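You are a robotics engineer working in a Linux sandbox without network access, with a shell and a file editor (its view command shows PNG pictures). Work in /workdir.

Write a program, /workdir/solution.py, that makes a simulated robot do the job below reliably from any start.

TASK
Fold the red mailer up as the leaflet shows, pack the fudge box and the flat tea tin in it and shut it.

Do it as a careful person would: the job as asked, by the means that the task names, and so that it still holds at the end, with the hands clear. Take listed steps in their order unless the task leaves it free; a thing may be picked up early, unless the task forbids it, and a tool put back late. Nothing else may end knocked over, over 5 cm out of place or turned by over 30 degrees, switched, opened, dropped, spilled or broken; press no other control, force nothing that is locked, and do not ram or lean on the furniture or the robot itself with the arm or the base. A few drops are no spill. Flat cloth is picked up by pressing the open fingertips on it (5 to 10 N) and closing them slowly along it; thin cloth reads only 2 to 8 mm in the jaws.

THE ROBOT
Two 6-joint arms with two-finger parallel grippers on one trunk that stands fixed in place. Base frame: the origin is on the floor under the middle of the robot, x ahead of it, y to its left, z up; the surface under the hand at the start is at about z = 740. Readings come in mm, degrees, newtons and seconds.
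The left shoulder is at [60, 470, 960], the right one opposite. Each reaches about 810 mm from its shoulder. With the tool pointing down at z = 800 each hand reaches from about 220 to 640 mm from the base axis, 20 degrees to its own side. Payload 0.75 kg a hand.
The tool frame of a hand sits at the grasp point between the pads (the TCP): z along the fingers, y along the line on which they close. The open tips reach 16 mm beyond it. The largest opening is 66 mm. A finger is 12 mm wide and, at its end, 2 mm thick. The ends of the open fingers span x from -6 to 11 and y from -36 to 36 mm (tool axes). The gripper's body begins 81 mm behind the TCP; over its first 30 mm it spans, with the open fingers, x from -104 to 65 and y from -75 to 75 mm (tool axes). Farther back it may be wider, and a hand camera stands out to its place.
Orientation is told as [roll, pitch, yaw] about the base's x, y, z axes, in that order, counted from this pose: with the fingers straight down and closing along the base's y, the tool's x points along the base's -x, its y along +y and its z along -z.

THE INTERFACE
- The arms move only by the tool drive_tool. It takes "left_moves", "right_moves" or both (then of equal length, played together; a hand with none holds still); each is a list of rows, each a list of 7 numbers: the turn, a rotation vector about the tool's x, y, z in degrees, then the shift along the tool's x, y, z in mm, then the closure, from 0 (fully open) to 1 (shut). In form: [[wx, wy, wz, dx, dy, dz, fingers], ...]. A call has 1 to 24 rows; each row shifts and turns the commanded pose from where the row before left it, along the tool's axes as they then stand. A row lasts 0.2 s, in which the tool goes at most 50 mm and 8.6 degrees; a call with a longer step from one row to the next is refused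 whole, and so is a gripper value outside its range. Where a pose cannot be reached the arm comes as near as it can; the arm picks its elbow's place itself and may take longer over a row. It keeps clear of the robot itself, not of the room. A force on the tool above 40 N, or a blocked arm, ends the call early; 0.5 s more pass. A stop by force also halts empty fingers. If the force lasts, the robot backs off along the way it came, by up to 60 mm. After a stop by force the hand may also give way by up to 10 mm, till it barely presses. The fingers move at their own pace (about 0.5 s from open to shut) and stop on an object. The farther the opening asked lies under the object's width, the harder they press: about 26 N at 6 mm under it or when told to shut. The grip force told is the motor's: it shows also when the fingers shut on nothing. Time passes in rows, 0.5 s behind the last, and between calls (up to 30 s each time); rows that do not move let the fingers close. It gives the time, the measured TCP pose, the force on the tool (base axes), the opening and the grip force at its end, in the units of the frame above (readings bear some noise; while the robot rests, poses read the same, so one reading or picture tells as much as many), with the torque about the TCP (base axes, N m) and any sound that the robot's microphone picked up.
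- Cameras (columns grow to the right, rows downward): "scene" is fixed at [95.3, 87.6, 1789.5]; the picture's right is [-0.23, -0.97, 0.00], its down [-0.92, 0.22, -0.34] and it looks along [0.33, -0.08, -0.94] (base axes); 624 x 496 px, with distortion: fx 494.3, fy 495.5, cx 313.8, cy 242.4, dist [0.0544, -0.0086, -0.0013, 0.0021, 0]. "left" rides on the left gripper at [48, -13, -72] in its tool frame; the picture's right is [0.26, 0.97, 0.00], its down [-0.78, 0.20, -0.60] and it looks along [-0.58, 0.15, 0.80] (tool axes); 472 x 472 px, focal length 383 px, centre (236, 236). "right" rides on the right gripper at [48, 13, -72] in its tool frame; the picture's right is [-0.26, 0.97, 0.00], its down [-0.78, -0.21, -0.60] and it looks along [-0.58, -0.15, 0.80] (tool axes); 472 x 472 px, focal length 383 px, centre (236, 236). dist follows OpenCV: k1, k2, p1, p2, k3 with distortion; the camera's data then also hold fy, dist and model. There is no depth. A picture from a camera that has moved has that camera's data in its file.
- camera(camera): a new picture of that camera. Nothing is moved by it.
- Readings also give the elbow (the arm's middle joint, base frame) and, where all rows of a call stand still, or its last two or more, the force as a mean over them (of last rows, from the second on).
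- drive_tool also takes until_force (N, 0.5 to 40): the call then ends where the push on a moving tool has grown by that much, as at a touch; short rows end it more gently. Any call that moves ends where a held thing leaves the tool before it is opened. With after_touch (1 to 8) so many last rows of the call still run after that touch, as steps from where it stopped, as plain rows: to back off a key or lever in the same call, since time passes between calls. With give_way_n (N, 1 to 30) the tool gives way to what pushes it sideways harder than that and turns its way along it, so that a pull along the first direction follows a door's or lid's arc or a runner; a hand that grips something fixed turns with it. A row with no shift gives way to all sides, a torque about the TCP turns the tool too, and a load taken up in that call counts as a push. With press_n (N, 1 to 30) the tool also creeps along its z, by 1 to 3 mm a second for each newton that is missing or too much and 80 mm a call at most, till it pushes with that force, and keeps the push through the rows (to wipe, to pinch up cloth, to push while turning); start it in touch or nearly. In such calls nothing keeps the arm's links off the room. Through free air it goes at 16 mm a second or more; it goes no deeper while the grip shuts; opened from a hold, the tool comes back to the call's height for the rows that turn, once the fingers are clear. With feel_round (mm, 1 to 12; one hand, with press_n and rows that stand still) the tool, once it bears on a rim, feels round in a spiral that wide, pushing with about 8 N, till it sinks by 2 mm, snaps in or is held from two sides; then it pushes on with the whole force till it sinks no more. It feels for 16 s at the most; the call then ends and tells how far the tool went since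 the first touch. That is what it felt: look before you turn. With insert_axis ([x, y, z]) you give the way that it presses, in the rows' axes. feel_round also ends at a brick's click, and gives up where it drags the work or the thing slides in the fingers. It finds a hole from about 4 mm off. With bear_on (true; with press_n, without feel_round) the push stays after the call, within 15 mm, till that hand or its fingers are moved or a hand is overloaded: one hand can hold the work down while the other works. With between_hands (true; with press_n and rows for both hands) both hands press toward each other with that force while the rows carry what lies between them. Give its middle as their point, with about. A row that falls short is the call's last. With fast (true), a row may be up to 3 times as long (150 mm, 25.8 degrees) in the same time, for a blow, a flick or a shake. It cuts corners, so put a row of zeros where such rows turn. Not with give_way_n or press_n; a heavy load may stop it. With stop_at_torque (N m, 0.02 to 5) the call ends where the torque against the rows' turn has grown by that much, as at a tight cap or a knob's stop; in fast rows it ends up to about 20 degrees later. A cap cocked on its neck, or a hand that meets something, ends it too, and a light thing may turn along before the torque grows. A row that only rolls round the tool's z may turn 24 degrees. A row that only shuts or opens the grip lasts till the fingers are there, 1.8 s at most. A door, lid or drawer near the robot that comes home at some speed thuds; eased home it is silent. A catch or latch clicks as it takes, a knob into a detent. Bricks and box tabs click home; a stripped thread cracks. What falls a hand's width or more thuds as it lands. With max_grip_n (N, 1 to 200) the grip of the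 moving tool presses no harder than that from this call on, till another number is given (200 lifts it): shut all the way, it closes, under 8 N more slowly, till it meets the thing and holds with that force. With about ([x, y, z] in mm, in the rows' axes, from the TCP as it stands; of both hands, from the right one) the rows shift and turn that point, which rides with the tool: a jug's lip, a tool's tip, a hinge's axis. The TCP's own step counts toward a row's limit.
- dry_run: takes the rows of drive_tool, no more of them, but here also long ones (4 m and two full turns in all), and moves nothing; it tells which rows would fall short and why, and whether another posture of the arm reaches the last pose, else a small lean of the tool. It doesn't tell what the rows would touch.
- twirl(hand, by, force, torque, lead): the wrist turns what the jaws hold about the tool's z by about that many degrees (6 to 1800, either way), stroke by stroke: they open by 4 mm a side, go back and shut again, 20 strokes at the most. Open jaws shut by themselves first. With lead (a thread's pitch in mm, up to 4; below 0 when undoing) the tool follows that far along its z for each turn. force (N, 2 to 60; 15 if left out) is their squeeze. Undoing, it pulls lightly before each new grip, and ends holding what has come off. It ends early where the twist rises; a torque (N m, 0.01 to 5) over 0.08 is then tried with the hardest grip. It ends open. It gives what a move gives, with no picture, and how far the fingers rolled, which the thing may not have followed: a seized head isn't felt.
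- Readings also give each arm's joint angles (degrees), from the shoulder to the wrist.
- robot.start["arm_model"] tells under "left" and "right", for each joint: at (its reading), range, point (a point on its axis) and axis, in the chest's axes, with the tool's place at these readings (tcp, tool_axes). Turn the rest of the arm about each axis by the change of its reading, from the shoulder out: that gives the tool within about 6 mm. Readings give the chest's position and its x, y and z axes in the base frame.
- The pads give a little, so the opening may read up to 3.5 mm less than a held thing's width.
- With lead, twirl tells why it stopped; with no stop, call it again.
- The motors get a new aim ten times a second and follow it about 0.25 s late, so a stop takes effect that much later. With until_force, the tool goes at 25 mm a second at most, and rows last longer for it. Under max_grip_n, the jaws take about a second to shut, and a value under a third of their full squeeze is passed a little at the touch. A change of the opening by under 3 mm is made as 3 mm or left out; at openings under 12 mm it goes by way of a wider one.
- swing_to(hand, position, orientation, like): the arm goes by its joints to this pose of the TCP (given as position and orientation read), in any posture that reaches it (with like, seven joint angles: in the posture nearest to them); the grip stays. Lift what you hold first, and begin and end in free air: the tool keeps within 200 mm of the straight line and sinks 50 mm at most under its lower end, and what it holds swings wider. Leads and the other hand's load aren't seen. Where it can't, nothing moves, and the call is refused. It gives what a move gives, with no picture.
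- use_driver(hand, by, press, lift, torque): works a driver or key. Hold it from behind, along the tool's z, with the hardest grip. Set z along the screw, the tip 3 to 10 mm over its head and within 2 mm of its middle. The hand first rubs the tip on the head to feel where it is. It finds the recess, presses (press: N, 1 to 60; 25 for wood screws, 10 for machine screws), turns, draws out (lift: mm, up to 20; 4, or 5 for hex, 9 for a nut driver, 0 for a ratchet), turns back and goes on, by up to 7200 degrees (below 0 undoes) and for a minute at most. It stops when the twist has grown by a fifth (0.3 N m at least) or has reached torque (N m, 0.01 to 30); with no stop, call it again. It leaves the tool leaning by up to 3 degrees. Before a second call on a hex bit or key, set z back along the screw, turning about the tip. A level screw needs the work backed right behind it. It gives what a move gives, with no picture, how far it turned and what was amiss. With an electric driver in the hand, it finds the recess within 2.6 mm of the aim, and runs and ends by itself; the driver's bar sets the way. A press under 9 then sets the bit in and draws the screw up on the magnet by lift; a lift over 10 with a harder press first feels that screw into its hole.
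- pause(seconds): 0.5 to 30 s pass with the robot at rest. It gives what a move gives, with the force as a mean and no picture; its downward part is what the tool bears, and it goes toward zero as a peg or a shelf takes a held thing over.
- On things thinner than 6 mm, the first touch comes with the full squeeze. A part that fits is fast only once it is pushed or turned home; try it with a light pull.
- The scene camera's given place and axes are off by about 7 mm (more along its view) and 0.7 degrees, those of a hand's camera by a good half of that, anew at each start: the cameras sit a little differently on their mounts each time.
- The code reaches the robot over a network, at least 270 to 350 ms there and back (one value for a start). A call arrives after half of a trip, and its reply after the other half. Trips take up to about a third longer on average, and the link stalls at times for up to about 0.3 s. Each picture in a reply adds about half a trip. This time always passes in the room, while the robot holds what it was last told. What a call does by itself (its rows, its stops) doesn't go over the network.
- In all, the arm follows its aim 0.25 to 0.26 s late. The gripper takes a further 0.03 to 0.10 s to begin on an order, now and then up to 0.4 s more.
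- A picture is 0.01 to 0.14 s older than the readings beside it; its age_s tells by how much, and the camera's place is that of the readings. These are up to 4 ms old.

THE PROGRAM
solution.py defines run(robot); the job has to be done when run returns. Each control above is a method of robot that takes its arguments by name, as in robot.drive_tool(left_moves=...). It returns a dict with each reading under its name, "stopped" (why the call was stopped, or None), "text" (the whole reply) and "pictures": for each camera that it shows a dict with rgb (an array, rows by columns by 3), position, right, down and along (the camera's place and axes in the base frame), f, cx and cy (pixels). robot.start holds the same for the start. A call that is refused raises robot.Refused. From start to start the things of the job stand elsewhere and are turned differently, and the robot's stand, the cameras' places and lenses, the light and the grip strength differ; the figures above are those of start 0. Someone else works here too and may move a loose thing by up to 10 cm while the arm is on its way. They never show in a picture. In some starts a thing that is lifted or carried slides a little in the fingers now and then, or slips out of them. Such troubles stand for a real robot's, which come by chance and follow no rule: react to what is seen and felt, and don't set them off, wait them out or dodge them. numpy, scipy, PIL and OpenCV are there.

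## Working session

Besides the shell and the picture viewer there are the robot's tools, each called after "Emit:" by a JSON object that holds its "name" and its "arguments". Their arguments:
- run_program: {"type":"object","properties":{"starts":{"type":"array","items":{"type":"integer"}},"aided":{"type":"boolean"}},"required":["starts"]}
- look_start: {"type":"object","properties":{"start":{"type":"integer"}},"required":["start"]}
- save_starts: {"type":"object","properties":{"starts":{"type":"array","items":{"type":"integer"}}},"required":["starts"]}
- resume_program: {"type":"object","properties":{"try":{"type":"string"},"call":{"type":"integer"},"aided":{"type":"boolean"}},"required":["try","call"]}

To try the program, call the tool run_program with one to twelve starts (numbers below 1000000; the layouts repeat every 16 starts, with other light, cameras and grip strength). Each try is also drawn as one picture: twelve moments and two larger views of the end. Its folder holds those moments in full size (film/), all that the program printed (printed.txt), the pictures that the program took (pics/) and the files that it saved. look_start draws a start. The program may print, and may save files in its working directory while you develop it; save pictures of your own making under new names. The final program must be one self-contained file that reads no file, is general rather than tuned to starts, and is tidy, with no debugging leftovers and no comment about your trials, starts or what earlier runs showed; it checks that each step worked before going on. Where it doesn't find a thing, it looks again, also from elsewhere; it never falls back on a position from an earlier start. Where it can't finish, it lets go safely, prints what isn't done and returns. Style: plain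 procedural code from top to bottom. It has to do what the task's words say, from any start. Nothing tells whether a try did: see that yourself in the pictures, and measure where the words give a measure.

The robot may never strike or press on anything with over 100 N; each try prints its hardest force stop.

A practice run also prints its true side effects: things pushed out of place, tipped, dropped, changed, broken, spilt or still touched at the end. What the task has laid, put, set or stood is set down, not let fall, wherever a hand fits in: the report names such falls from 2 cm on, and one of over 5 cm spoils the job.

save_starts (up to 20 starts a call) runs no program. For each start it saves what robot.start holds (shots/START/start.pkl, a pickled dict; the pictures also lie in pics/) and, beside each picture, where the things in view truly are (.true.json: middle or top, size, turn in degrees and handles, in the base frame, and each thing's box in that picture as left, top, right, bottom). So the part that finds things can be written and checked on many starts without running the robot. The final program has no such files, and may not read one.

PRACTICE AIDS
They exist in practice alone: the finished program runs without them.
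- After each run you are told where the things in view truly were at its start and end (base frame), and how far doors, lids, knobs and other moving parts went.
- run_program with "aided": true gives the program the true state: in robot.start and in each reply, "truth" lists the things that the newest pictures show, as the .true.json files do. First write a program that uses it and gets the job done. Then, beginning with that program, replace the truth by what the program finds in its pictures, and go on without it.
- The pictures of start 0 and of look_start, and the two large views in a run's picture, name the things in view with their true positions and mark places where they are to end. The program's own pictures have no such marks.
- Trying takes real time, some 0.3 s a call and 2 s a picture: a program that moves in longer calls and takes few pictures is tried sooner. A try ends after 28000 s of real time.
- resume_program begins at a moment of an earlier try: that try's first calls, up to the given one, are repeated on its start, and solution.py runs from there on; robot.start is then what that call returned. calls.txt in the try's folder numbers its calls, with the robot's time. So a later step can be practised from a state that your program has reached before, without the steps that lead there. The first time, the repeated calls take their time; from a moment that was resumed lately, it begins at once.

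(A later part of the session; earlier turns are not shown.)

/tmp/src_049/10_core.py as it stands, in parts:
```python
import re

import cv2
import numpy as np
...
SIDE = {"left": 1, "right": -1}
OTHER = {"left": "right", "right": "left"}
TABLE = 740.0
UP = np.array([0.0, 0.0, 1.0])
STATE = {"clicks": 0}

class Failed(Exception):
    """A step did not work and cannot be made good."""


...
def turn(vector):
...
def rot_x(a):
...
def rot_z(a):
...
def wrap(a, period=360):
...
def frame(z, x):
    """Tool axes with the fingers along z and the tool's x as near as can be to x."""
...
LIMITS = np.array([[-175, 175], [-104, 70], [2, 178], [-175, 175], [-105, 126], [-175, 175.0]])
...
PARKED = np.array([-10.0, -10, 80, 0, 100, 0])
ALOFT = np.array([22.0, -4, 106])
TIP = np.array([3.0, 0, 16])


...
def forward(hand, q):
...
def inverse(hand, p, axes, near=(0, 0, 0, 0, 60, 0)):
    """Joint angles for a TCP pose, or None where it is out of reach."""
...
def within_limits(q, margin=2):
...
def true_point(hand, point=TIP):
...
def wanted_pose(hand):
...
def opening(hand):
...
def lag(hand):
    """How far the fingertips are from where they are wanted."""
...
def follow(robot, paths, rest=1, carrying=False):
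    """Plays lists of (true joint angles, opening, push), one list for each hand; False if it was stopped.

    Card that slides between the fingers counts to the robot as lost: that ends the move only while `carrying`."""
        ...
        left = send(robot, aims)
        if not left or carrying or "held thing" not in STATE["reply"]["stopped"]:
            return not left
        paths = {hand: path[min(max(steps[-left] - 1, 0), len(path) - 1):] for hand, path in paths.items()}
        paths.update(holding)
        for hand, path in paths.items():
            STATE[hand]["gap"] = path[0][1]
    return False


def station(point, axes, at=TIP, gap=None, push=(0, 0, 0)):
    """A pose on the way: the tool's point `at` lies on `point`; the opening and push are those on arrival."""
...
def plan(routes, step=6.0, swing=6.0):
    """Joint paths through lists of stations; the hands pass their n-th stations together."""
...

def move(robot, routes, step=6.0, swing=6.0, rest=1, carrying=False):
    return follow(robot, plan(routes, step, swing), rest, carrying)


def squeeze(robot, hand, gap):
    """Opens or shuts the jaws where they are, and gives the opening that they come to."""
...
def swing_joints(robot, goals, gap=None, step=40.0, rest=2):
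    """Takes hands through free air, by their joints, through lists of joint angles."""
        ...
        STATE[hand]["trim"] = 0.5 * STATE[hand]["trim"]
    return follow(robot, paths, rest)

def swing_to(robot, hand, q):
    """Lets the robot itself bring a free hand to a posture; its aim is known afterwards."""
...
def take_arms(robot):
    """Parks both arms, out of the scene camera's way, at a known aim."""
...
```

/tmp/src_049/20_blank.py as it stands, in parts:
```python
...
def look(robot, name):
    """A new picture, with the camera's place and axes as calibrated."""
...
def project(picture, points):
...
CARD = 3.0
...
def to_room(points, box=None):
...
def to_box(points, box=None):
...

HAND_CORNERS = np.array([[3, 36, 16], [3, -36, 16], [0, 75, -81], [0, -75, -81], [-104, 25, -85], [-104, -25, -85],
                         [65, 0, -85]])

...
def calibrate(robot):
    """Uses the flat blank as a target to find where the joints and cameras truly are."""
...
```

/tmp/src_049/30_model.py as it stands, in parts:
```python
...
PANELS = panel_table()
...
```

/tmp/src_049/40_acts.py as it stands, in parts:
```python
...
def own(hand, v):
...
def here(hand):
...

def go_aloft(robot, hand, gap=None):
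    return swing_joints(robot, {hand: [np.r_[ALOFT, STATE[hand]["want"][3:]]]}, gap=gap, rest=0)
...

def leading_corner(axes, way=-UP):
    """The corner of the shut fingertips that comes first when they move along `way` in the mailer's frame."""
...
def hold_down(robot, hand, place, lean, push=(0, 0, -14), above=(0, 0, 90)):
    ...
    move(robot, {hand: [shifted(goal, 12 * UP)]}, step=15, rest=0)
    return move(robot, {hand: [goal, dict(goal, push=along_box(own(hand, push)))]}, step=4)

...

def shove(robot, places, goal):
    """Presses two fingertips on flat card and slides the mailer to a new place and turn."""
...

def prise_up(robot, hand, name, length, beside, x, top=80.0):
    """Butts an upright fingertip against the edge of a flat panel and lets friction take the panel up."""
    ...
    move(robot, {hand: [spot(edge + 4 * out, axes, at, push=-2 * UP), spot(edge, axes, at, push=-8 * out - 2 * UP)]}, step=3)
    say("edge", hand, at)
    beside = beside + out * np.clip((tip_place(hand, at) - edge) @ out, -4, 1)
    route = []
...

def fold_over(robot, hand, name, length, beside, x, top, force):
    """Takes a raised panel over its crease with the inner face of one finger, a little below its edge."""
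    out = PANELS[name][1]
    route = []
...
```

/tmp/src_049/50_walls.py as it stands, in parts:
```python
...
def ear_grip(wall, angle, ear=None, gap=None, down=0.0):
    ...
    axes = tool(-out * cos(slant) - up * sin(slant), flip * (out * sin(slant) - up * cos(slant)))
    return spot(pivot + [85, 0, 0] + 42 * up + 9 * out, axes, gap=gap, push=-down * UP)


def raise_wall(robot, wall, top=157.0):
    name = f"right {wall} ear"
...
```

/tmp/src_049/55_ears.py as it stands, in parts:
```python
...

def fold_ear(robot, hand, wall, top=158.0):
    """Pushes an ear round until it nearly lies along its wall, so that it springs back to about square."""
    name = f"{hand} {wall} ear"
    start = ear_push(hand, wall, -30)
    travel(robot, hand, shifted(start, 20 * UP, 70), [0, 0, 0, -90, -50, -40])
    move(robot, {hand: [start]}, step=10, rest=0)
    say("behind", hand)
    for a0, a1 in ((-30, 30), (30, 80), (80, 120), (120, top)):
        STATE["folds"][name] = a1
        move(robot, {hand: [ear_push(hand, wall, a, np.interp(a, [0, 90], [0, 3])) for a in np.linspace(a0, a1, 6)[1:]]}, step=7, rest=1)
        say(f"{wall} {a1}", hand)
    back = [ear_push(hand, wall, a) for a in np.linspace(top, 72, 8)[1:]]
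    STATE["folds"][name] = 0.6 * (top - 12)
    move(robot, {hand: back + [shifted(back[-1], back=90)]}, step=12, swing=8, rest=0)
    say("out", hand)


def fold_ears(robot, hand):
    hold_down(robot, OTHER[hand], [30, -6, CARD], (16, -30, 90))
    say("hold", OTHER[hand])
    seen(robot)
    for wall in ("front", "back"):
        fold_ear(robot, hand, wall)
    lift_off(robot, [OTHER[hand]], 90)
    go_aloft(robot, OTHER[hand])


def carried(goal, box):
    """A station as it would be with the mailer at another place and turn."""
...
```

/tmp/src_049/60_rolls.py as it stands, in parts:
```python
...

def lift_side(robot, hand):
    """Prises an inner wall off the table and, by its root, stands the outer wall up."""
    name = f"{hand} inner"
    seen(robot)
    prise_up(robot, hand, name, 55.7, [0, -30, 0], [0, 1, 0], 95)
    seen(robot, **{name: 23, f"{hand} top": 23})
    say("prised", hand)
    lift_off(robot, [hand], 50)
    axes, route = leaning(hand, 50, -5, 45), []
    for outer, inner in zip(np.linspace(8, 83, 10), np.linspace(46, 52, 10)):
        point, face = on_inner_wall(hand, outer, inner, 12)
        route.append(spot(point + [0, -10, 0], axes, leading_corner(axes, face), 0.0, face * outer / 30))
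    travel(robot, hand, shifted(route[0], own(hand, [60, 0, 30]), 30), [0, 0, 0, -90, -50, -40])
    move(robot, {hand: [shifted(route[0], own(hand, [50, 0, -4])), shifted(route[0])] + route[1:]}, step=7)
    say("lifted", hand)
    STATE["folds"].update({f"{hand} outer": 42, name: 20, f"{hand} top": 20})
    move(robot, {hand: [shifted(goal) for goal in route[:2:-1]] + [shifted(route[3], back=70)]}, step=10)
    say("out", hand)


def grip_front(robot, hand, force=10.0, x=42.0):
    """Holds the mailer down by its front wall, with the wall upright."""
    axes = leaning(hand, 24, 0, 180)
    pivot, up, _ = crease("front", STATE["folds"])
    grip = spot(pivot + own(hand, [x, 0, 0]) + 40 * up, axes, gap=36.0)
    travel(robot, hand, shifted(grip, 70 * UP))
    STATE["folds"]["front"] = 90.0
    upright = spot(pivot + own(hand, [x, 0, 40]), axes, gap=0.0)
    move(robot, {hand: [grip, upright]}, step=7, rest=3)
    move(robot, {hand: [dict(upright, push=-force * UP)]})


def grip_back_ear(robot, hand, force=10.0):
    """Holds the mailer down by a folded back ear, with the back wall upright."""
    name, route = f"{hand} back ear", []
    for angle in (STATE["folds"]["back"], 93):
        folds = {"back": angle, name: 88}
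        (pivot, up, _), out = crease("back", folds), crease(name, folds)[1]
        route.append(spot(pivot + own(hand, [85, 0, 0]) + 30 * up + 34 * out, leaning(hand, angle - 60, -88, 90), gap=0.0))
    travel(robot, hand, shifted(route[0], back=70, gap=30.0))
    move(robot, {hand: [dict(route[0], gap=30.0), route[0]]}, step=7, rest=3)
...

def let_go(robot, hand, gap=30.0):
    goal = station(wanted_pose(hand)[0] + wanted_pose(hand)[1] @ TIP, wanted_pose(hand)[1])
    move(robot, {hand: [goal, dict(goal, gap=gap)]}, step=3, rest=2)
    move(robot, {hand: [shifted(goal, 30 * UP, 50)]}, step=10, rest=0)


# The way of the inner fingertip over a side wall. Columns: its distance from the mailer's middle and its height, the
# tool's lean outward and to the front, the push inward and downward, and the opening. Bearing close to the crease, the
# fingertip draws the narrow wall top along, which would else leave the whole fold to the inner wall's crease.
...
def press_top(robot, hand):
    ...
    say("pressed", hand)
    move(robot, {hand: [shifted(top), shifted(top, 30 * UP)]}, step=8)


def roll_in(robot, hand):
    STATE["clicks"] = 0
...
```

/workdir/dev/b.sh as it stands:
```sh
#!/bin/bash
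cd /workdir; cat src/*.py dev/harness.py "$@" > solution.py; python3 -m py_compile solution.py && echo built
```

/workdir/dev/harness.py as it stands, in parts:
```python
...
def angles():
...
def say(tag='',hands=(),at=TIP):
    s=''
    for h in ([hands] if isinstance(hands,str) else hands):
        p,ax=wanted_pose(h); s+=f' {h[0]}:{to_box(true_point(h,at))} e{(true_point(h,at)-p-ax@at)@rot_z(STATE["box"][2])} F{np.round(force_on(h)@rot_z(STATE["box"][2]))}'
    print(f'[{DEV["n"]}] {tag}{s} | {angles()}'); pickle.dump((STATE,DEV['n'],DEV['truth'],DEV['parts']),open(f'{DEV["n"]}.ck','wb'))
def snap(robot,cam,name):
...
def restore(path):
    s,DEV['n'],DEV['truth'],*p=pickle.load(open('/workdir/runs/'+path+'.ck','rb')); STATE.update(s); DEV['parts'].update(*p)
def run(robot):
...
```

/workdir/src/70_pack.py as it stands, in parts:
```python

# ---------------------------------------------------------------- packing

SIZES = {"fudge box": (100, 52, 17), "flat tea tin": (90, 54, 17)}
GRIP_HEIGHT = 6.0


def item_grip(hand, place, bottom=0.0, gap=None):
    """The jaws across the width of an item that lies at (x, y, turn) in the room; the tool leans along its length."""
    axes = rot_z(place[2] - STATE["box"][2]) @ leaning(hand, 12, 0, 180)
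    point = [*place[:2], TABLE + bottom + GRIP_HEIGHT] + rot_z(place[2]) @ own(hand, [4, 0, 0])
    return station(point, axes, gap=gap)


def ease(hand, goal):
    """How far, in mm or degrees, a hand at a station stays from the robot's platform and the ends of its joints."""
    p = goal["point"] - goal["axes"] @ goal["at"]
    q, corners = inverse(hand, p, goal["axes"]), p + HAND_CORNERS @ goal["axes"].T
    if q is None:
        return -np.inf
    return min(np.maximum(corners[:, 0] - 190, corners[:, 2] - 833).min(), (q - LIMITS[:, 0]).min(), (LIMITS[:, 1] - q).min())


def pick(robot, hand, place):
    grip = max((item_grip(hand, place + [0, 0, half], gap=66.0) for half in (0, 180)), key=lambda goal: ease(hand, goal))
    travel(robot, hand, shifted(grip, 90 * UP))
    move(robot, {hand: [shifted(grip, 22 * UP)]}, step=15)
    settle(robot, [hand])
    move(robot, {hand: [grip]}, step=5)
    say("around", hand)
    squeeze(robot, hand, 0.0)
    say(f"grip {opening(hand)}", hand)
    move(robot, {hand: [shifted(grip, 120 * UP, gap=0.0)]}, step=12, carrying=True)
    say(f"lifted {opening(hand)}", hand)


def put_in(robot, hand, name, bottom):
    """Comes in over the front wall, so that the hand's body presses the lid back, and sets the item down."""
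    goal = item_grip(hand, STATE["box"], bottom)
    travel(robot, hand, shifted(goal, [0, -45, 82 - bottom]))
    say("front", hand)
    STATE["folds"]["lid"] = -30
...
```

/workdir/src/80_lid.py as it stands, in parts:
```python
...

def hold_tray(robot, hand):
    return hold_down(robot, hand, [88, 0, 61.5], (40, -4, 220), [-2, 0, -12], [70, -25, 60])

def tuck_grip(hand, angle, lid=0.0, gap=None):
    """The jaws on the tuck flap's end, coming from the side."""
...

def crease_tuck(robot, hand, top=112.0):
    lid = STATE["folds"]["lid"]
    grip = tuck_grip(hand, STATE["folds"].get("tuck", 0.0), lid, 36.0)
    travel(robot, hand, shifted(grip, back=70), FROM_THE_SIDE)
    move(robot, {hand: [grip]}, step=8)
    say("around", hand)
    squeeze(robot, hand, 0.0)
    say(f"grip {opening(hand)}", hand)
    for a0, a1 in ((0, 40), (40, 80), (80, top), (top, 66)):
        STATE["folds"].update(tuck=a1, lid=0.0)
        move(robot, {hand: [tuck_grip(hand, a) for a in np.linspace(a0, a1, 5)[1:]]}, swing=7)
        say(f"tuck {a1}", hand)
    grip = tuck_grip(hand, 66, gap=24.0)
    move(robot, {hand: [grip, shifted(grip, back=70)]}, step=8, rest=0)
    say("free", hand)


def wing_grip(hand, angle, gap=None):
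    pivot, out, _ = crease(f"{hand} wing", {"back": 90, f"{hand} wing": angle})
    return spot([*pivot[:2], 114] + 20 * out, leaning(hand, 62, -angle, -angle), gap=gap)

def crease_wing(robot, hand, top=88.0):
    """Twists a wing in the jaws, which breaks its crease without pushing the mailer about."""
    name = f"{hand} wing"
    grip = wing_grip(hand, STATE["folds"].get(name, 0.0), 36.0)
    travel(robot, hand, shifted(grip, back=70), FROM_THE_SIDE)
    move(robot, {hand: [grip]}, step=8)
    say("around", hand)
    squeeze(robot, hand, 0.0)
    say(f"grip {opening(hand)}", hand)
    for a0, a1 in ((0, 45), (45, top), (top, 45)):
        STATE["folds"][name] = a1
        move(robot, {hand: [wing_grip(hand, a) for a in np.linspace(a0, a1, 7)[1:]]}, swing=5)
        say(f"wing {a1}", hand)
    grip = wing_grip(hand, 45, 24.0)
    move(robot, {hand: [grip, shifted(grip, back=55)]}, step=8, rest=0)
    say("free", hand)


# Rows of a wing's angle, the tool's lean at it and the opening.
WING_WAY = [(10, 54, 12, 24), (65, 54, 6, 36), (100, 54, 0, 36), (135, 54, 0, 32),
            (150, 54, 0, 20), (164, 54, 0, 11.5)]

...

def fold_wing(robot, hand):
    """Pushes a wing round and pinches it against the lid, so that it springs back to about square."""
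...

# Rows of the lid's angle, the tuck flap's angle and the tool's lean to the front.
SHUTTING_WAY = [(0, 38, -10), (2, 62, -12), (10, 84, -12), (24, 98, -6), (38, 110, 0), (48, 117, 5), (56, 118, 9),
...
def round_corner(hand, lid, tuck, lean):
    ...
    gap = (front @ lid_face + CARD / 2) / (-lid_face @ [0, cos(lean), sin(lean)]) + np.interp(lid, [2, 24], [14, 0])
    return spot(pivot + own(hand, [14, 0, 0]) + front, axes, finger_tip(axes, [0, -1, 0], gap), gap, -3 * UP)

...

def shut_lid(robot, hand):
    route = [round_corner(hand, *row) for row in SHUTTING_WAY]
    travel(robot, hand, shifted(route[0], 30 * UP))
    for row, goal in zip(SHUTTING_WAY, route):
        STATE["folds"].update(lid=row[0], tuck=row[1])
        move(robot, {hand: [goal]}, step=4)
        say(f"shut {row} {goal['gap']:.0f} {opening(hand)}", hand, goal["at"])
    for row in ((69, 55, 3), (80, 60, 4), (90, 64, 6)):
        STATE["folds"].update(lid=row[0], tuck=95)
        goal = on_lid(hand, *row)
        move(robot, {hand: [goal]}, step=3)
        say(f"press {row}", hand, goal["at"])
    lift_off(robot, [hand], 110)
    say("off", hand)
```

```bash
cd /workdir; python3 - <<'E'
import re
s=open('src/10_core.py').read()
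s=s.replace('''STATE = {"clicks": 0}''','''STATE = {"clicks": 0, "folds": defaultdict(float), "items": {}}''').replace("import re\n","import re\nfrom collections import defaultdict\n",1)
s=s.replace('''"""A step did not work and cannot be made good."""''','''"""A step did not work."""''')
s=s.replace('''ALOFT = np.array([22.0, -4, 106])
''','''ALOFT = np.array([22.0, -4, 106])
WATCHING = np.r_[ALOFT, 14, 69, -83]
''')
s=s.replace('''    """Plays lists of (true joint angles, opening, push), one list for each hand; False if it was stopped.
''','''    """Plays lists of (true joint angles, opening, push), one list for each hand.
''')
s=s.replace('''        if not left or carrying or "held thing" not in STATE["reply"]["stopped"]:
            return not left
''','''        if not left:
            return
        if carrying or "held thing" not in STATE["reply"]["stopped"]:
            break
''').replace('''            STATE[hand]["gap"] = path[0][1]
    return False
''','''            STATE[hand]["gap"] = path[0][1]
    raise Failed(f"a move was stopped ({STATE['reply']['stopped']})")
''')
s=s.replace("    return follow(robot, plan(","    follow(robot, plan(").replace("    return follow(robot, paths, rest)","    follow(robot, paths, rest)")
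open('src/10_core.py','w').write(s)

s=open('src/40_acts.py').read()
a=s.index('def go_aloft'); b=s.index('def leading_corner')
s=s[:a]+'''def go_aloft(robot, hand):
    swing_joints(robot, {hand: [np.r_[ALOFT, STATE[hand]["want"][3:]]]}, rest=0)


def travel_to(robot, hand, q, gap=None):
    """Takes a free hand to a posture; the wrist turns high up at the side."""
    now = STATE[hand]["want"]
    postures = [np.r_[ALOFT, now[3:]], np.r_[ALOFT, q[3:]], q]
    if q[4] * now[4] < 0:
        middle = np.r_[ALOFT, (now[3:] + q[3:]) / 2]
        middle[4] = 25 * np.sign(now[4])
        swing_joints(robot, {hand: [postures.pop(0), middle]}, rest=0)
        swing_to(robot, hand, np.r_[middle[:4], 25 * np.sign(q[4]), middle[5]])
    swing_joints(robot, {hand: postures}, gap=gap)
    if np.linalg.norm(lag(hand)) > 7:
        say("resync", hand)
        swing_to(robot, hand, q)


def travel(robot, hand, goal, near=(0, 0, 0, 0, 60, 0)):
    """Takes a free hand to a station, in the posture nearest to `near`."""
    q = inverse(hand, goal["point"] - goal["axes"] @ goal["at"], goal["axes"], near)
    if not within_limits(q):
        raise Failed(f"the {hand} arm cannot reach {np.round(goal['point'])}")
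    travel_to(robot, hand, q, goal["gap"])


def watch(robot, hands, *names):
    """Brings free hands to where they see the mailer from the side, and measures it; the named folds may be far off."""
    for hand in hands:
        if np.abs(STATE[hand]["want"] - WATCHING).max() > 0.1:
            travel_to(robot, hand, WATCHING, 66.0)
    survey(robot, hands, names)


def lies_at(place, within):
    return np.all(np.abs((STATE["box"] - place) * [1, 1, 0] + wrap(STATE["box"][2] - place[2]) * UP) < within)


def check_hold(robot, holder, *names):
    """Looks whether the mailer is still where the holding hand went for it."""
    before = STATE["box"]
    watch(robot, [OTHER[holder]], *names)
    if not lies_at(before, [14, 14, 8]):
        raise Failed("the mailer has moved")


def check_grip(hand, what):
    if not 1.0 < opening(hand) < 5:
        raise Failed(f"the {hand} hand has missed the {what}")


'''+s[b:]
s=s.replace("    return move(robot","    move(robot")
a=s.index('def shove'); b=s.index('def prise_up')
s=s[:a]+s[b:s.index('\n\ndef fold_over')]
s=s.replace('''    say("edge", hand, at)
''','''    say("edge", hand, at)
''')
s+='''

def let_go(robot, hand, gap=30.0):
    p, axes = wanted_pose(hand)
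    goal = station(p + axes @ TIP, axes)
    move(robot, {hand: [goal, dict(goal, gap=gap)]}, step=3, rest=2)
    move(robot, {hand: [shifted(goal, 30 * UP, 50)]}, step=10, rest=0)
'''
open('src/40_acts.py','w').write(s)

open('src/45_place.py','w').write('''

# ---------------------------------------------------------------- bringing the mailer into place

BLANK_PLACE = np.array([333.0, 10, -77])
TRAY_PLACE = np.array([378.0, 0, -90])
BLANK_MIDDLE = np.array([0.0, 40, CARD])
PRESS_SPOTS = np.array([(s * x, y, CARD) for s in (1, -1) for x, y in (
    (118, 15), (65, -28), (35, -80), (65, 80), (55, 135), (20, 150), (55, 180), (20, 15))])


def shove_routes(spots, goal):
    """The ways of two fingertips that first shift the blank and then turn it about its middle."""
    box, middle = STATE["box"], to_room(BLANK_MIDDLE, goal)
    change = wrap(goal[2] - box[2])
    poses = [(to_room(BLANK_MIDDLE), box[2])] + [(middle, box[2] + k * change) for k in np.linspace(0, 1, int(abs(change) / 6) + 2)]
    return {hand: np.array([centre + rot_z(yaw) @ (point - BLANK_MIDDLE) for centre, yaw in poses]) for hand, point in spots.items()}


def shove_merit(spots, goal):
    """How well two fingertips keep apart from each other and away from the robot's platform."""
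    left, right = shove_routes(spots, goal).values()
    return min((left - right)[:, 1].min() - 90, 4 * (min(left[:, 0].min(), right[:, 0].min()) - 250),
               300 + min(left[:, 1].min(), -right[:, 1].max()) * 3)


def shove(robot, goal):
    """Presses two fingertips on the flat card and slides it to a new place and turn."""
    spots = PRESS_SPOTS if STATE["folds"]["front"] < 20 else PRESS_SPOTS[[0, 8]]
    spots = max(({"left": a, "right": b} for a in spots for b in spots), key=lambda pair: shove_merit(pair, goal))
    routes, before = {}, STATE["box"]
    for hand, points in shove_routes(spots, goal).items():
        axes = frame([-0.1, -0.45 * SIDE[hand], -1], [-1, 0, 0])
        drags = np.diff(points, axis=0, prepend=points[:1])
        routes[hand] = [station(point, axes, leading_corner(axes), 0.0, 4 * drag / (np.linalg.norm(drag) + 2) - 6 * UP)
                        for point, drag in zip(points, drags)]
        travel(robot, hand, shifted(routes[hand][0], 80 * UP))
    move(robot, {hand: [shifted(routes[hand][0], 12 * UP)] for hand in SIDE}, step=15, rest=0)
    move(robot, {hand: [shifted(routes[hand][0]), routes[hand][0]] for hand in SIDE}, step=4)
    survey(robot, [])
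    if lies_at(before, [14, 14, 8]):
        move(robot, routes, step=12)
        STATE["box"] = goal
    say("shoved", SIDE)
    lift_off(robot, SIDE, 80)
    watch(robot, SIDE)


def place_blank(robot):
    for _ in range(7):
        if lies_at(BLANK_PLACE, [8, 14, 6]):
            return
        change = wrap(BLANK_PLACE[2] - STATE["box"][2])
        yaw = STATE["box"][2] + change / np.ceil(abs(change) / 80 + 0.01)
        shove(robot, np.r_[(to_room(BLANK_MIDDLE, BLANK_PLACE) - rot_z(yaw) @ BLANK_MIDDLE)[:2], wrap(yaw)])
    raise Failed("the flat mailer cannot be slid into place")


def carried(goal, box):
    """A station as it would be with the mailer at another place and turn."""
    return dict(goal, point=to_room(to_box(goal["point"]), box), axes=rot_z(box[2] - STATE["box"][2]) @ goal["axes"])


def carry(robot, goal):
    """Takes the mailer by its front wall and slides it to a new place and turn."""
    hand = "left" if STATE["box"][1] > 30 else "right"
    pivot, up, _ = crease("front", STATE["folds"])
    grip = spot(pivot + own(hand, [32, 0, 0]) + 41 * up, leaning(hand, 12, -40, 180), gap=26.0)
    travel(robot, hand, shifted(grip, 70 * UP))
    move(robot, {hand: [grip, dict(grip, gap=0.0)]}, step=7, rest=3)
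    check_grip(hand, "front wall")
    say("grip", hand)
    grip = carried(grip, goal)
    move(robot, {hand: [dict(grip, gap=0.0)]}, step=8, swing=3, rest=2)
    STATE["box"] = goal
    move(robot, {hand: [grip, shifted(grip, 70 * UP)]}, step=8, rest=0)
    say("carried", hand)
    watch(robot, SIDE)


def place_tray(robot):
    for _ in range(4):
        if lies_at(TRAY_PLACE, [14, 22, 5.5]):
            return
        carry(robot, TRAY_PLACE)
    raise Failed("the mailer cannot be slid into place")
''')

s=open('src/50_walls.py').read()
s=s[:s.index('def raise_wall')]+'''def raise_wall(robot, wall, top=150.0):
    """Takes a wall by its ear and bends it far enough over that it springs back to about upright."""
    name, folds = f"right {wall} ear", STATE["folds"]
    place_blank(robot)
    hold_down(robot, "left", [25, -4, CARD], (22, -2, 180))
    say("hold", "left")
    check_hold(robot, "left")
    if folds[wall] < 25 and folds[name] < 30:
        prise_up(robot, "right", name, 46.8, 65 * PANELS[wall][1], [0, -1, 0], 95)
        lift_off(robot, ["right"], 50)
        folds[name] = 45.0
        check_hold(robot, "left", name)
        if folds[name] < 25:
            raise Failed(f"the {name} has not come up")
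    start = max(folds[wall], 0.0)
    grip = ear_grip(wall, start, folds[name], 17.0)
    travel(robot, "right", shifted(grip, 50 * UP, 55), EAR_GRIPS[wall][3])
    move(robot, {"right": [shifted(grip, back=55)]}, step=12, rest=0)
    move(robot, {"right": [grip]}, step=6)
    say("around", "right")
    move(robot, {"right": [dict(grip, gap=0.0)]}, step=2, rest=3)
    say(f"grip {opening('right')}", "right")
    check_grip("right", name)
    move(robot, {"right": [ear_grip(wall, a, down=a / 12) for a in np.linspace(start, 60, 11)[1:]]}, step=5)
    folds.update({wall: 60, name: 25})
    say("60", "right")
    move(robot, {"left": [shifted(here("left"), by) for by in ([0, 0, 0], [0, 0, 10], [-25, 0, 80], [-170, 0, 130])]}, step=20)
    move(robot, {"right": [ear_grip(wall, a, down=np.interp(a, [120, top], [5, 10])) for a in np.linspace(60, top, 16)[1:]]},
         step=5, rest=3)
    folds.update({wall: top, name: -25})
    say("over", "right")
    move(robot, {"right": [ear_grip(wall, a, down=4) for a in np.linspace(top, 98, 8)[1:]]}, step=6)
    folds.update({wall: 85, name: 3})
    say("back", "right")
    grip = ear_grip(wall, 90, gap=24.0)
    move(robot, {"right": [grip, shifted(grip, back=70)]}, step=8, rest=0)
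    move(robot, {"right": [shifted(grip, [40, 0, 70], 70)]}, step=15, rest=0)
    watch(robot, SIDE, wall, name)
    return folds[wall] > 74
'''
s=s.replace("42 * up + 9 * out","42 * up + 11 * out")
open('src/50_walls.py','w').write(s)

s=open('src/55_ears.py').read()
s=s[:s.index('def fold_ear(')]+'''def fold_ear(robot, hand, wall, top=158.0):
    """Pushes an ear round until it nearly lies along its wall, so that it springs back to about square."""
    name = f"{hand} {wall} ear"
    start = ear_push(hand, wall, -30)
    travel(robot, hand, shifted(start, 20 * UP, 70), [0, 0, 0, -90, -50, -40])
    move(robot, {hand: [start]}, step=10, rest=0)
    STATE["folds"][name] = top
    move(robot, {hand: [ear_push(hand, wall, a, np.interp(a, [0, 90], [0, 3])) for a in np.linspace(-30, top, 21)[1:]]},
         step=7, rest=2)
    say(f"{wall} {top}", hand)
    back = [ear_push(hand, wall, a) for a in np.linspace(top, 72, 8)[1:]]
    STATE["folds"][name] = 87.0
    move(robot, {hand: back + [shifted(back[-1], back=90)]}, step=12, swing=8, rest=0)


def fold_ears(robot, hand):
    names = {wall: f"{hand} {wall} ear" for wall in ("front", "back")}
    place_tray(robot)
    hold_down(robot, OTHER[hand], [30, -6, CARD], (16, -30, 90))
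    say("hold", OTHER[hand])
    check_hold(robot, OTHER[hand])
    for wall, name in names.items():
        if STATE["folds"][name] < 72:
            fold_ear(robot, hand, wall)
    lift_off(robot, [OTHER[hand]], 90)
    watch(robot, SIDE, *names.values())
    return all(STATE["folds"][name] >= 72 for name in names.values())
'''
open('src/55_ears.py','w').write(s)

s=open('src/60_rolls.py').read()
a=s.index('def lift_side'); b=s.index('# The way of the inner')
s=s[:a]+'''def lift_side(robot, hand):
    """Prises an inner wall off the table and, by its root, stands the outer wall up."""
    name, folds = f"{hand} inner", STATE["folds"]
    if folds[f"{hand} outer"] + folds[f"{hand} top"] + folds[name] < 25:
        prise_up(robot, hand, name, 55.7, [0, -30, 0], [0, 1, 0], 95)
        folds.update({f"{hand} outer": 10, f"{hand} top": 40, name: 6})
        say("prised", hand)
        lift_off(robot, [hand], 50)
    axes, route = leaning(hand, 50, -5, 45), []
    for outer, inner in zip(np.linspace(8, 83, 10), np.linspace(46, 52, 10)):
        point, face = on_inner_wall(hand, outer, inner, 12)
        route.append(spot(point + [0, -10, 0], axes, leading_corner(axes, face), 0.0, face * outer / 30))
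    travel(robot, hand, shifted(route[0], own(hand, [60, 0, 30]), 30), [0, 0, 0, -90, -50, -40])
    move(robot, {hand: [shifted(route[0], own(hand, [50, 0, -4])), shifted(route[0])] + route[1:]}, step=7)
    say("lifted", hand)
    folds.update({f"{hand} outer": 40, f"{hand} top": 33, name: 4})
    move(robot, {hand: [shifted(goal) for goal in route[:2:-1]] + [shifted(route[3], back=70)]}, step=10)


def grip_front(robot, hand):
    """Holds the mailer down by its front wall, with the wall upright."""
    axes = leaning(hand, 24, 0, 180)
    pivot, up, _ = crease("front", STATE["folds"])
    grip = spot(pivot + own(hand, [42, 0, 0]) + 40 * up, axes, gap=36.0)
    travel(robot, hand, shifted(grip, 70 * UP))
    STATE["folds"]["front"] = 90.0
    upright = spot(pivot + own(hand, [42, 0, 40]), axes, gap=0.0)
    move(robot, {hand: [grip, upright]}, step=7, rest=3)
    check_grip(hand, "front wall")
    move(robot, {hand: [dict(upright, push=-10 * UP)]})


def straighten_back(robot, hand):
    """Draws the back wall upright by a folded ear, so that an inner wall can pass it."""
    name, route = f"{hand} back ear", []
    for angle in (STATE["folds"]["back"], 93):
        folds = {"back": angle, name: 88}
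        (pivot, up, _), out = crease("back", folds), crease(name, folds)[1]
        route.append(spot(pivot + own(hand, [85, 0, 0]) + 30 * up + 34 * out, leaning(hand, angle - 60, -88, 90), gap=0.0))
    travel(robot, hand, shifted(route[0], back=70, gap=30.0))
    move(robot, {hand: [dict(route[0], gap=30.0), route[0]]}, step=7, rest=3)
    check_grip(hand, name)
    STATE["folds"]["back"] = 93.0
    move(robot, {hand: [route[1], dict(route[1], push=-10 * UP)]}, step=4, swing=4)
    say("straight", hand)
    let_go(robot, hand)
    STATE["folds"]["back"] = 85.0
    watch(robot, SIDE, "back")


'''+s[b:]
s=s[:s.index('def roll_in')]+'''def roll_side(robot, hand):
    """Stands a side wall up and rolls its inner wall in, until the tab clicks into its slot."""
    folds, holder, names = STATE["folds"], OTHER[hand], [f"{hand} {part}" for part in ("outer", "top", "inner")]
    place_tray(robot)
    if folds["back"] < 84 and folds[f"{holder} outer"] < 20:
        straighten_back(robot, holder)
    grip_front(robot, holder)
    say("hold", holder)
    check_hold(robot, holder)
    if folds[names[0]] < 25:
        lift_side(robot, hand)
        check_hold(robot, holder, *names)
        if folds[names[0]] < 25:
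            raise Failed(f"the {hand} side wall has not come up")
    clicks = STATE["clicks"]
    pinch_side(robot, hand)
    press_top(robot, hand)
    folds.update(zip(names, (90, 92, 88)), back=89)
    say("rolled", hand)
    let_go(robot, holder)
    watch(robot, SIDE, *names)
    return STATE["clicks"] > clicks and folds[names[0]] > 80
'''
s=s.replace("shifted(top, 30 * UP)]}, step=8)","shifted(top, 60 * UP)]}, step=10, rest=0)")
open('src/60_rolls.py','w').write(s)

open('src/70_pack.py','w').write('''

# ---------------------------------------------------------------- packing

SIZES = {"fudge box": (100, 52, 17), "flat tea tin": (90, 54, 17)}
GRIP_HEIGHT = 6.0
ASIDE = 405.0


def item_grip(hand, place, bottom=0.0, gap=None, slant=0.0):
    """The jaws across the width of an item that lies at (x, y, turn) in the room; the tool leans along its length."""
    axes = rot_z(place[2]) @ rot_x(slant) @ rot_z(-STATE["box"][2]) @ leaning(hand, 12, 0, 180)
    point = [*place[:2], TABLE + bottom + GRIP_HEIGHT] + rot_z(place[2]) @ own(hand, [4, 0, 0])
    return station(point, axes, gap=gap)


def ease(hand, goal):
    """How far, in mm or degrees, a hand at a station stays from the robot's platform and the ends of its joints."""
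    p = goal["point"] - goal["axes"] @ goal["at"]
    q, corners = inverse(hand, p, goal["axes"]), p + HAND_CORNERS @ goal["axes"].T
    if q is None:
        return -np.inf
    return min(np.maximum(corners[:, 0] - 180, corners[:, 2] - 833).min(), (q - LIMITS[:, 0]).min(), (LIMITS[:, 1] - q).min())


def best_grip(hand, place):
    """Of the ways to take an item, one that is easy and needs little turning on the way to the mailer."""
    grips = [(item_grip(hand, place + [0, 0, half], gap=66.0, slant=slant),
              abs(slant) / 2 + abs(wrap(place[2] + half - TRAY_PLACE[2])) / 40) for half in (0, 180) for slant in (0, 12, -12)]
    return max(grips, key=lambda grip: min(ease(hand, grip[0]), 12) - grip[1])[0]


def holds(hand, name):
    return STATE[hand]["gap"] == 0 and abs(opening(hand) - SIZES[name][1] + 1) < 3.5


def pick(robot, hand, name):
    """Looks at an item from close by, takes it and gives the station of the grip."""
    for _ in range(3):
        place = STATE["items"][name]
        grip = best_grip(hand, place)
        travel(robot, hand, shifted(dict(grip, point=grip["point"] + 55 * grip["axes"][:, 0]), 120 * UP))
        locate_item(robot, hand, name)
        if np.linalg.norm((STATE["items"][name] - place)[:2]) < 25:
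            break
    grip = best_grip(hand, STATE["items"][name])
    move(robot, {hand: [shifted(grip, 70 * UP), shifted(grip, 26 * UP)]}, step=15, swing=8)
    say("above", hand)
    aim = dict(grip, point=grip["point"] - 0.8 * lag(hand) * [1, 1, 0])
    move(robot, {hand: [shifted(aim, 15 * UP), aim]}, step=5)
    say("around", hand)
    if lag(hand)[2] > 6:
        raise Failed(f"a finger has come down on the {name}")
    squeeze(robot, hand, 0.0)
    say(f"grip {opening(hand)}", hand)
    if not holds(hand, name):
        raise Failed(f"the {hand} hand has missed the {name}")
    return dict(grip, gap=0.0)


def set_down(robot, hand, goal):
    move(robot, {hand: [shifted(goal, 8 * UP), dict(goal, push=-2 * UP)]}, step=10, carrying=True)
    squeeze(robot, hand, 66.0)
    move(robot, {hand: [shifted(goal, gap=66.0), shifted(goal, 70 * UP, gap=66.0)]}, step=12, rest=0)


def find_items(robot, *names):
    """Finds items on the table in the scene picture, with the arms out of the way."""
    for hand in SIDE:
        if np.abs(STATE[hand]["want"] - PARKED).max() > 15:
            travel_to(robot, hand, PARKED, 66.0)
    for name in names:
        locate_item(robot, "scene", name)


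def in_the_way(name):
    return abs(STATE["items"][name][1]) < ASIDE - 25


def move_aside(robot, name):
    """Slides an item out to the side, clear of where the hands will work."""
    if in_the_way(name):
        hand = "left" if STATE["items"][name][1] > 0 else "right"
        grip = pick(robot, hand, name)
        goal = dict(grip, point=np.array([np.clip(grip["point"][0], 330, 440), SIDE[hand] * ASIDE, grip["point"][2]]))
        move(robot, {hand: [shifted(grip, 8 * UP)]}, rest=0, carrying=True)
        set_down(robot, hand, goal)
        STATE["items"][name][:2] = goal["point"][:2]
        say("aside", hand)
        find_items(robot, name)
    return not in_the_way(name)


def hold_tray(robot, hand):
    """Presses on a side wall's top, with the edge of the fingertips aslant so that it cannot wedge in a crease."""
    hold_down(robot, hand, [88, 0, 61.5], (40, -4, 220), [-2, 0, -12], [70, -25, 60])
    say("hold", hand)
    check_hold(robot, hand)


def put_in(robot, hand, name, bottom):
    """Comes in over the front wall, so that the hand's body presses the lid back, and sets the item down."""
    goal = shifted(item_grip(hand, STATE["box"], bottom), [0, 1.5, 0])
    front = shifted(goal, [0, -45, 84 - bottom])
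    move(robot, {hand: [shifted(front, own(hand, [170, 0, 6])), front]}, step=20, swing=8, carrying=True)
    say("front", hand)
    STATE["folds"]["lid"] = -30.0
    move(robot, {hand: [shifted(goal, [0, -25, 70 - bottom]), shifted(goal, [0, 0, 68 - bottom])]}, step=8, carrying=True)
    say("over", hand)
    move(robot, {hand: [shifted(goal, 12 * UP)]}, step=7, carrying=True)
    say("low", hand)
    move(robot, {hand: [dict(goal, push=-3 * UP)]}, step=3, carrying=True)
    say("down", hand)
    low_enough = lag(hand)[2] < 13
    if low_enough:
        squeeze(robot, hand, SIZES[name][1] + 6)
        say("open", hand)
    move(robot, {hand: [shifted(goal), shifted(goal, [0, 0, 68 - bottom]), front]}, step=8, rest=0)
    STATE["folds"]["lid"] = -4.0
    if not low_enough:
        raise Failed(f"the {name} does not go down into the mailer")


def pack(robot, name, bottom):
    place_tray(robot)
    find_items(robot, name)
    hand = "left" if STATE["items"][name][1] > 0 else "right"
    travel_to(robot, hand, WATCHING, 66.0)
    hold_tray(robot, OTHER[hand])
    grip = pick(robot, hand, name)
    move(robot, {hand: [shifted(grip, 90 * UP)]}, step=12, rest=0, carrying=True)
    put_in(robot, hand, name, bottom)
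    lift_off(robot, [OTHER[hand]])
    watch(robot, SIDE)
    return is_packed(robot, name, bottom)
''')

s=open('src/80_lid.py').read()
a=s.index('def hold_tray'); b=s.index('def tuck_grip'); s=s[:a]+s[b:]
a=s.index('def crease_tuck'); b=s.index('def wing_grip')
s=s[:a]+'''def crease_tuck(robot, hand, top=112.0):
    """Bends the tuck flap over, so that it springs back to about half way."""
    folds = STATE["folds"]
    grip = tuck_grip(hand, folds["tuck"], folds["lid"], 36.0)
    travel(robot, hand, shifted(grip, back=70), FROM_THE_SIDE)
    move(robot, {hand: [grip]}, step=8)
    squeeze(robot, hand, 0.0)
    say(f"grip {opening(hand)}", hand)
    check_grip(hand, "tuck flap")
    move(robot, {hand: [tuck_grip(hand, a) for a in np.linspace(folds["tuck"], top, 13)[1:]]}, swing=7, rest=2)
    say("tuck", hand)
    folds.update(tuck=56.0, lid=-2.0)
    grip = tuck_grip(hand, 66, gap=24.0)
    move(robot, {hand: [tuck_grip(hand, a) for a in np.linspace(top, 66, 5)[1:]] + [grip]}, swing=7, rest=2)
    move(robot, {hand: [shifted(grip, back=70)]}, step=10, rest=0)
    say("free", hand)


'''+s[b:]
a=s.index('def crease_wing'); b=s.index('# Rows of a wing')
s=s[:a]+'''def crease_wing(robot, hand, top=88.0):
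    """Twists a wing in the jaws, which breaks its crease without pushing the mailer about."""
    name = f"{hand} wing"
    grip = wing_grip(hand, STATE["folds"][name], 36.0)
    travel(robot, hand, shifted(grip, back=70), FROM_THE_SIDE)
    move(robot, {hand: [grip]}, step=8)
    squeeze(robot, hand, 0.0)
    say(f"grip {opening(hand)}", hand)
    check_grip(hand, name)
    move(robot, {hand: [wing_grip(hand, a) for a in np.linspace(STATE["folds"][name], top, 13)[1:]]}, swing=5, rest=2)
    say("wing", hand)
    STATE["folds"][name] = 44.0
    grip = wing_grip(hand, 45, 24.0)
    move(robot, {hand: [wing_grip(hand, a) for a in np.linspace(top, 45, 7)[1:]] + [grip]}, swing=5, rest=2)
    move(robot, {hand: [shifted(grip, back=55)]}, step=8, rest=0)


'''+s[b:]
s=s.replace("(164, 54, 0, 11.5)","(164, 54, 0, 11)")
a=s.index('def fold_wing'); b=s.index('# Rows of the lid')
s=s[:a]+'''def pinch_wing(robot, hand):
    """Pushes a wing round and pinches it against the lid, so that it springs back to about square."""
    name = f"{hand} wing"
    start = at_wing(hand, 10)
    move(robot, {hand: [shifted(start, back=70), start]}, step=10, swing=8, rest=0)
    STATE["folds"][name] = 161.0
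    move(robot, {hand: [at_wing(hand, a, np.interp(a, [30, 65, 110], [0, 3, 2])) for a in np.linspace(10, 135, 16)[1:]]}, step=7)
    move(robot, {hand: [at_wing(hand, 150), at_wing(hand, 164)]}, step=4, rest=2)
    say(f"pinch {opening(hand)}", hand)
    back = [at_wing(hand, a) for a in (135, 115, 100)]
    STATE["folds"][name] = 88.0
    move(robot, {hand: back + [shifted(back[-1], own(hand, [14, 0, 0])), shifted(back[-1], own(hand, [14, 0, 0]), 80)]},
         step=10, rest=0)


def fold_flaps(robot, hand):
    """Folds the lid's wing at one end, and the tuck flap if that is still straight."""
    folds, name = STATE["folds"], f"{hand} wing"
    place_tray(robot)
    hold_tray(robot, OTHER[hand])
    if folds["tuck"] < 42:
        crease_tuck(robot, hand)
    if folds[name] < 30:
        crease_wing(robot, hand)
    else:
        travel(robot, hand, shifted(at_wing(hand, 10), back=70), FROM_THE_SIDE)
    if folds[name] < 82:
        pinch_wing(robot, hand)
    lift_off(robot, [OTHER[hand]])
    watch(robot, SIDE, "tuck", name)
    return folds["tuck"] >= 42 and folds[name] >= 82


'''+s[b:]
s=s.replace("gap, -3 * UP)","gap,\n                -np.interp(lid, [10, 30, 56, 69], [3, 6, 6, 3]) * UP)")
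s=s[:s.index('def shut_lid')]+'''def shut_lid(robot, hand):
    """Brings the lid down with the tuck flap bent in, so that the flap slips in behind the front wall."""
    folds = STATE["folds"]
    place_tray(robot)
    hold_tray(robot, OTHER[hand])
    route = [round_corner(hand, *row) for row in SHUTTING_WAY]
    travel(robot, hand, shifted(route[0], 30 * UP))
    for row, goal in zip(SHUTTING_WAY, route):
        folds.update(lid=row[0], tuck=row[1])
        move(robot, {hand: [goal]}, step=4)
        say(f"shut {row} {goal['gap']:.0f} {opening(hand)}", hand, goal["at"])
    for row in ((69, 55, 3), (80, 60, 4), (90, 64, 6)):
        folds.update(lid=row[0], tuck=90.0)
        goal = on_lid(hand, *row)
        move(robot, {hand: [goal]}, step=3)
        say(f"press {row}", hand, goal["at"])
    lift_off(robot, [hand], 110)
    lift_off(robot, [OTHER[hand]])
    watch(robot, SIDE, "lid", "tuck")
    return folds["lid"] > 84
''')
open('src/80_lid.py','w').write(s)

open('src/90_run.py','w').write('''

# ---------------------------------------------------------------- the job

def withdraw(robot, hand):
    """Lets go of whatever a hand is at and takes it up and away; an item is set down at the side first."""
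    carried_items = [name for name in SIZES if holds(hand, name)]
    if carried_items:
        goal = item_grip(hand, np.array([380, SIDE[hand] * ASIDE, TRAY_PLACE[2]]))
        move(robot, {hand: [dict(here(hand), point=true_point(hand) * [1, 1, 0] + (TABLE + 95) * UP)]}, step=10, rest=0)
        move(robot, {hand: [shifted(goal, 90 * UP)]}, step=15, rest=0)
        set_down(robot, hand, goal)
    elif true_point(hand)[2] < TABLE + 230:
        gripping = 1.0 < opening(hand) < 60 and STATE[hand]["gap"] < opening(hand)
        goal = dict(here(hand), gap=min(opening(hand) + 12, 66) if gripping else None)
        move(robot, {hand: [goal, shifted(goal, 30 * UP, 70)]}, step=8, rest=0)
    go_aloft(robot, hand)


def see_to(robot, what, step, *details):
    """Does a step, which tells whether it has worked, up to four times."""
    for _ in range(4):
        try:
            if step(robot, *details):
                say("DONE " + what)
                return
            print(f"Trying again: {what}.")
        except Failed as trouble:
            print(f"Trying again: {what}, since {trouble}.")
            for hand in SIDE:
                withdraw(robot, hand)
            watch(robot, SIDE, *PANELS)
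    raise Failed(what)


def fold_and_pack(robot):
    take_arms(robot)
    calibrate(robot)
    find_items(robot, *SIZES)
    for name in SIZES:
        see_to(robot, f"moving the {name} aside", move_aside, name)
    watch(robot, SIDE)
    for wall in ("front", "back"):
        see_to(robot, f"standing the {wall} wall up", raise_wall, wall)
    for hand in ("right", "left"):
        see_to(robot, f"folding the {hand} ears in", fold_ears, hand)
    for hand in ("right", "left"):
        see_to(robot, f"rolling the {hand} side wall in", roll_side, hand)
    for name, bottom in (("fudge box", CARD), ("flat tea tin", CARD + 17)):
        see_to(robot, f"packing the {name}", pack, name, bottom)
    for hand in ("right", "left"):
        see_to(robot, f"folding the lid's {hand} flaps", fold_flaps, hand)
    see_to(robot, "shutting the lid", shut_lid, "left")
''')
s=open('src/20_blank.py').read()
s=s.replace("[0, -75, -81], [-104","[0, -75, -81], [0, 59, -50], [0, -59, -50],\n                         [-104").replace("[-104, -25, -85],\n                         [65","[-104, -25, -85], [65")
open('src/20_blank.py','w').write(s)

s=open('dev/harness.py').read()
s=s.replace("STATE.update(s); DEV['parts'].update(*p)","STATE.update(s); DEV['parts'].update(*p); STATE['folds']=defaultdict(float,STATE.get('folds',{}))")
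s=s.replace("""print(f'[{DEV["n"]}] {tag}{s}""","""print(f'[{DEV["n"]} {STATE["reply"].get("clock",0):.0f}s] {tag}{s}""")
s=s.replace("for h in ([hands] if isinstance(hands,str) else hands):\n        p,ax=wanted_pose(h); s+=f' {h[0]}:{to_box(true_point","for h in ([hands] if isinstance(hands,str) else hands):\n        p,ax=wanted_pose(h); s+=f' {h[0]}:{to_box(true_point")
s+='''

def keep(robot,cams,tag,extra=None):
    """pictures with the truth that goes with them"""
    import copy
    pics=[]; tr={}; DEV['fresh']={}
    for c in cams:
        pics.append(look(robot,c)); old=dict(DEV['parts']); DEV['parts'].clear(); angles(); DEV['fresh'].update(DEV['parts']); DEV['parts'].update({**old,**DEV['fresh']})
        for a in DEV['truth'] or []: tr[a['name']]=a
    DEV['truth']=list(tr.values()); angles()
    pickle.dump(dict(pics=[dict(p,rgb=cv2.imencode('.png',p['rgb'])[1]) for p in pics],truth=DEV['truth'],parts=dict(DEV['parts']),fresh=DEV['fresh'],tbox=tbox(),state=copy.deepcopy(STATE),tag=tag,extra=extra),open(f'v{DEV["n"]:03d}.set','wb'))
    return pics
def survey(robot,hands,names=()):
    keep(robot,['scene',*hands],'survey',names); track(); STATE['folds'].update({LONG[a]:b for a,b in DEV['parts'].items()})
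def locate_item(robot,cam,name):
    keep(robot,[cam],'item',name)
    if 'gauge' not in STATE: track()
    STATE['items'][name]=true_item(name.split()[0])
def is_packed(robot,name,bottom):
    items_said(); return np.abs(to_box([*true_item(name.split()[0])[:2],0])[:2]).max()<40
'''
open('dev/harness.py','w').write(s)
E
cat > dev/full.py <<'E'
def main(robot):
    DEV['terse']=1
    fold_and_pack(robot)
E
dev/b.sh dev/full.py
cat > /tmp/v.py <<'E'
exec(open('/workdir/dev/geo.py').read()); exec(open('/workdir/dev/harness.py').read())
restore('040_start13/262')
from scipy.optimize import least_squares
for h in SIDE:
    def f(w):
        p,ax=forward(h,np.r_[ALOFT,w]); c=dict(place=p+ax@STATE[h]['lens'],axes=ax@STATE[h]['view'],f=383,cx=236,cy=236)
        return np.r_[project(c,[395,0,800])-[236,250],30*c['axes'][2,0]*3]
    r=least_squares(f,[10,70,-70]); print(r.x)
E
python3 /tmp/v.py
```

```text
built
[ 14.1  71.8 -82. ]
[ 14.1  71.6 -81. ]  File "<stdin>", line 574
    ''')
       ^
SyntaxError: unmatched ')'
```

```bash
cd /tmp/bash_jobs.*/ && ls -t | head -3 && ls -la $(ls -t | sed -n 2p) && grep -rl "def fold_and_pack" /tmp --include='*' 2>/dev/null | head
```

```text
69bd24687fd9
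total 12
drwx------ 3 agent agent 4096 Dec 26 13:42 .
drwxrwxrwt 5 root  root  4096 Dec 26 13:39 ..
drwx------ 2 agent agent 4096 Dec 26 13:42 69bd24687fd9
```

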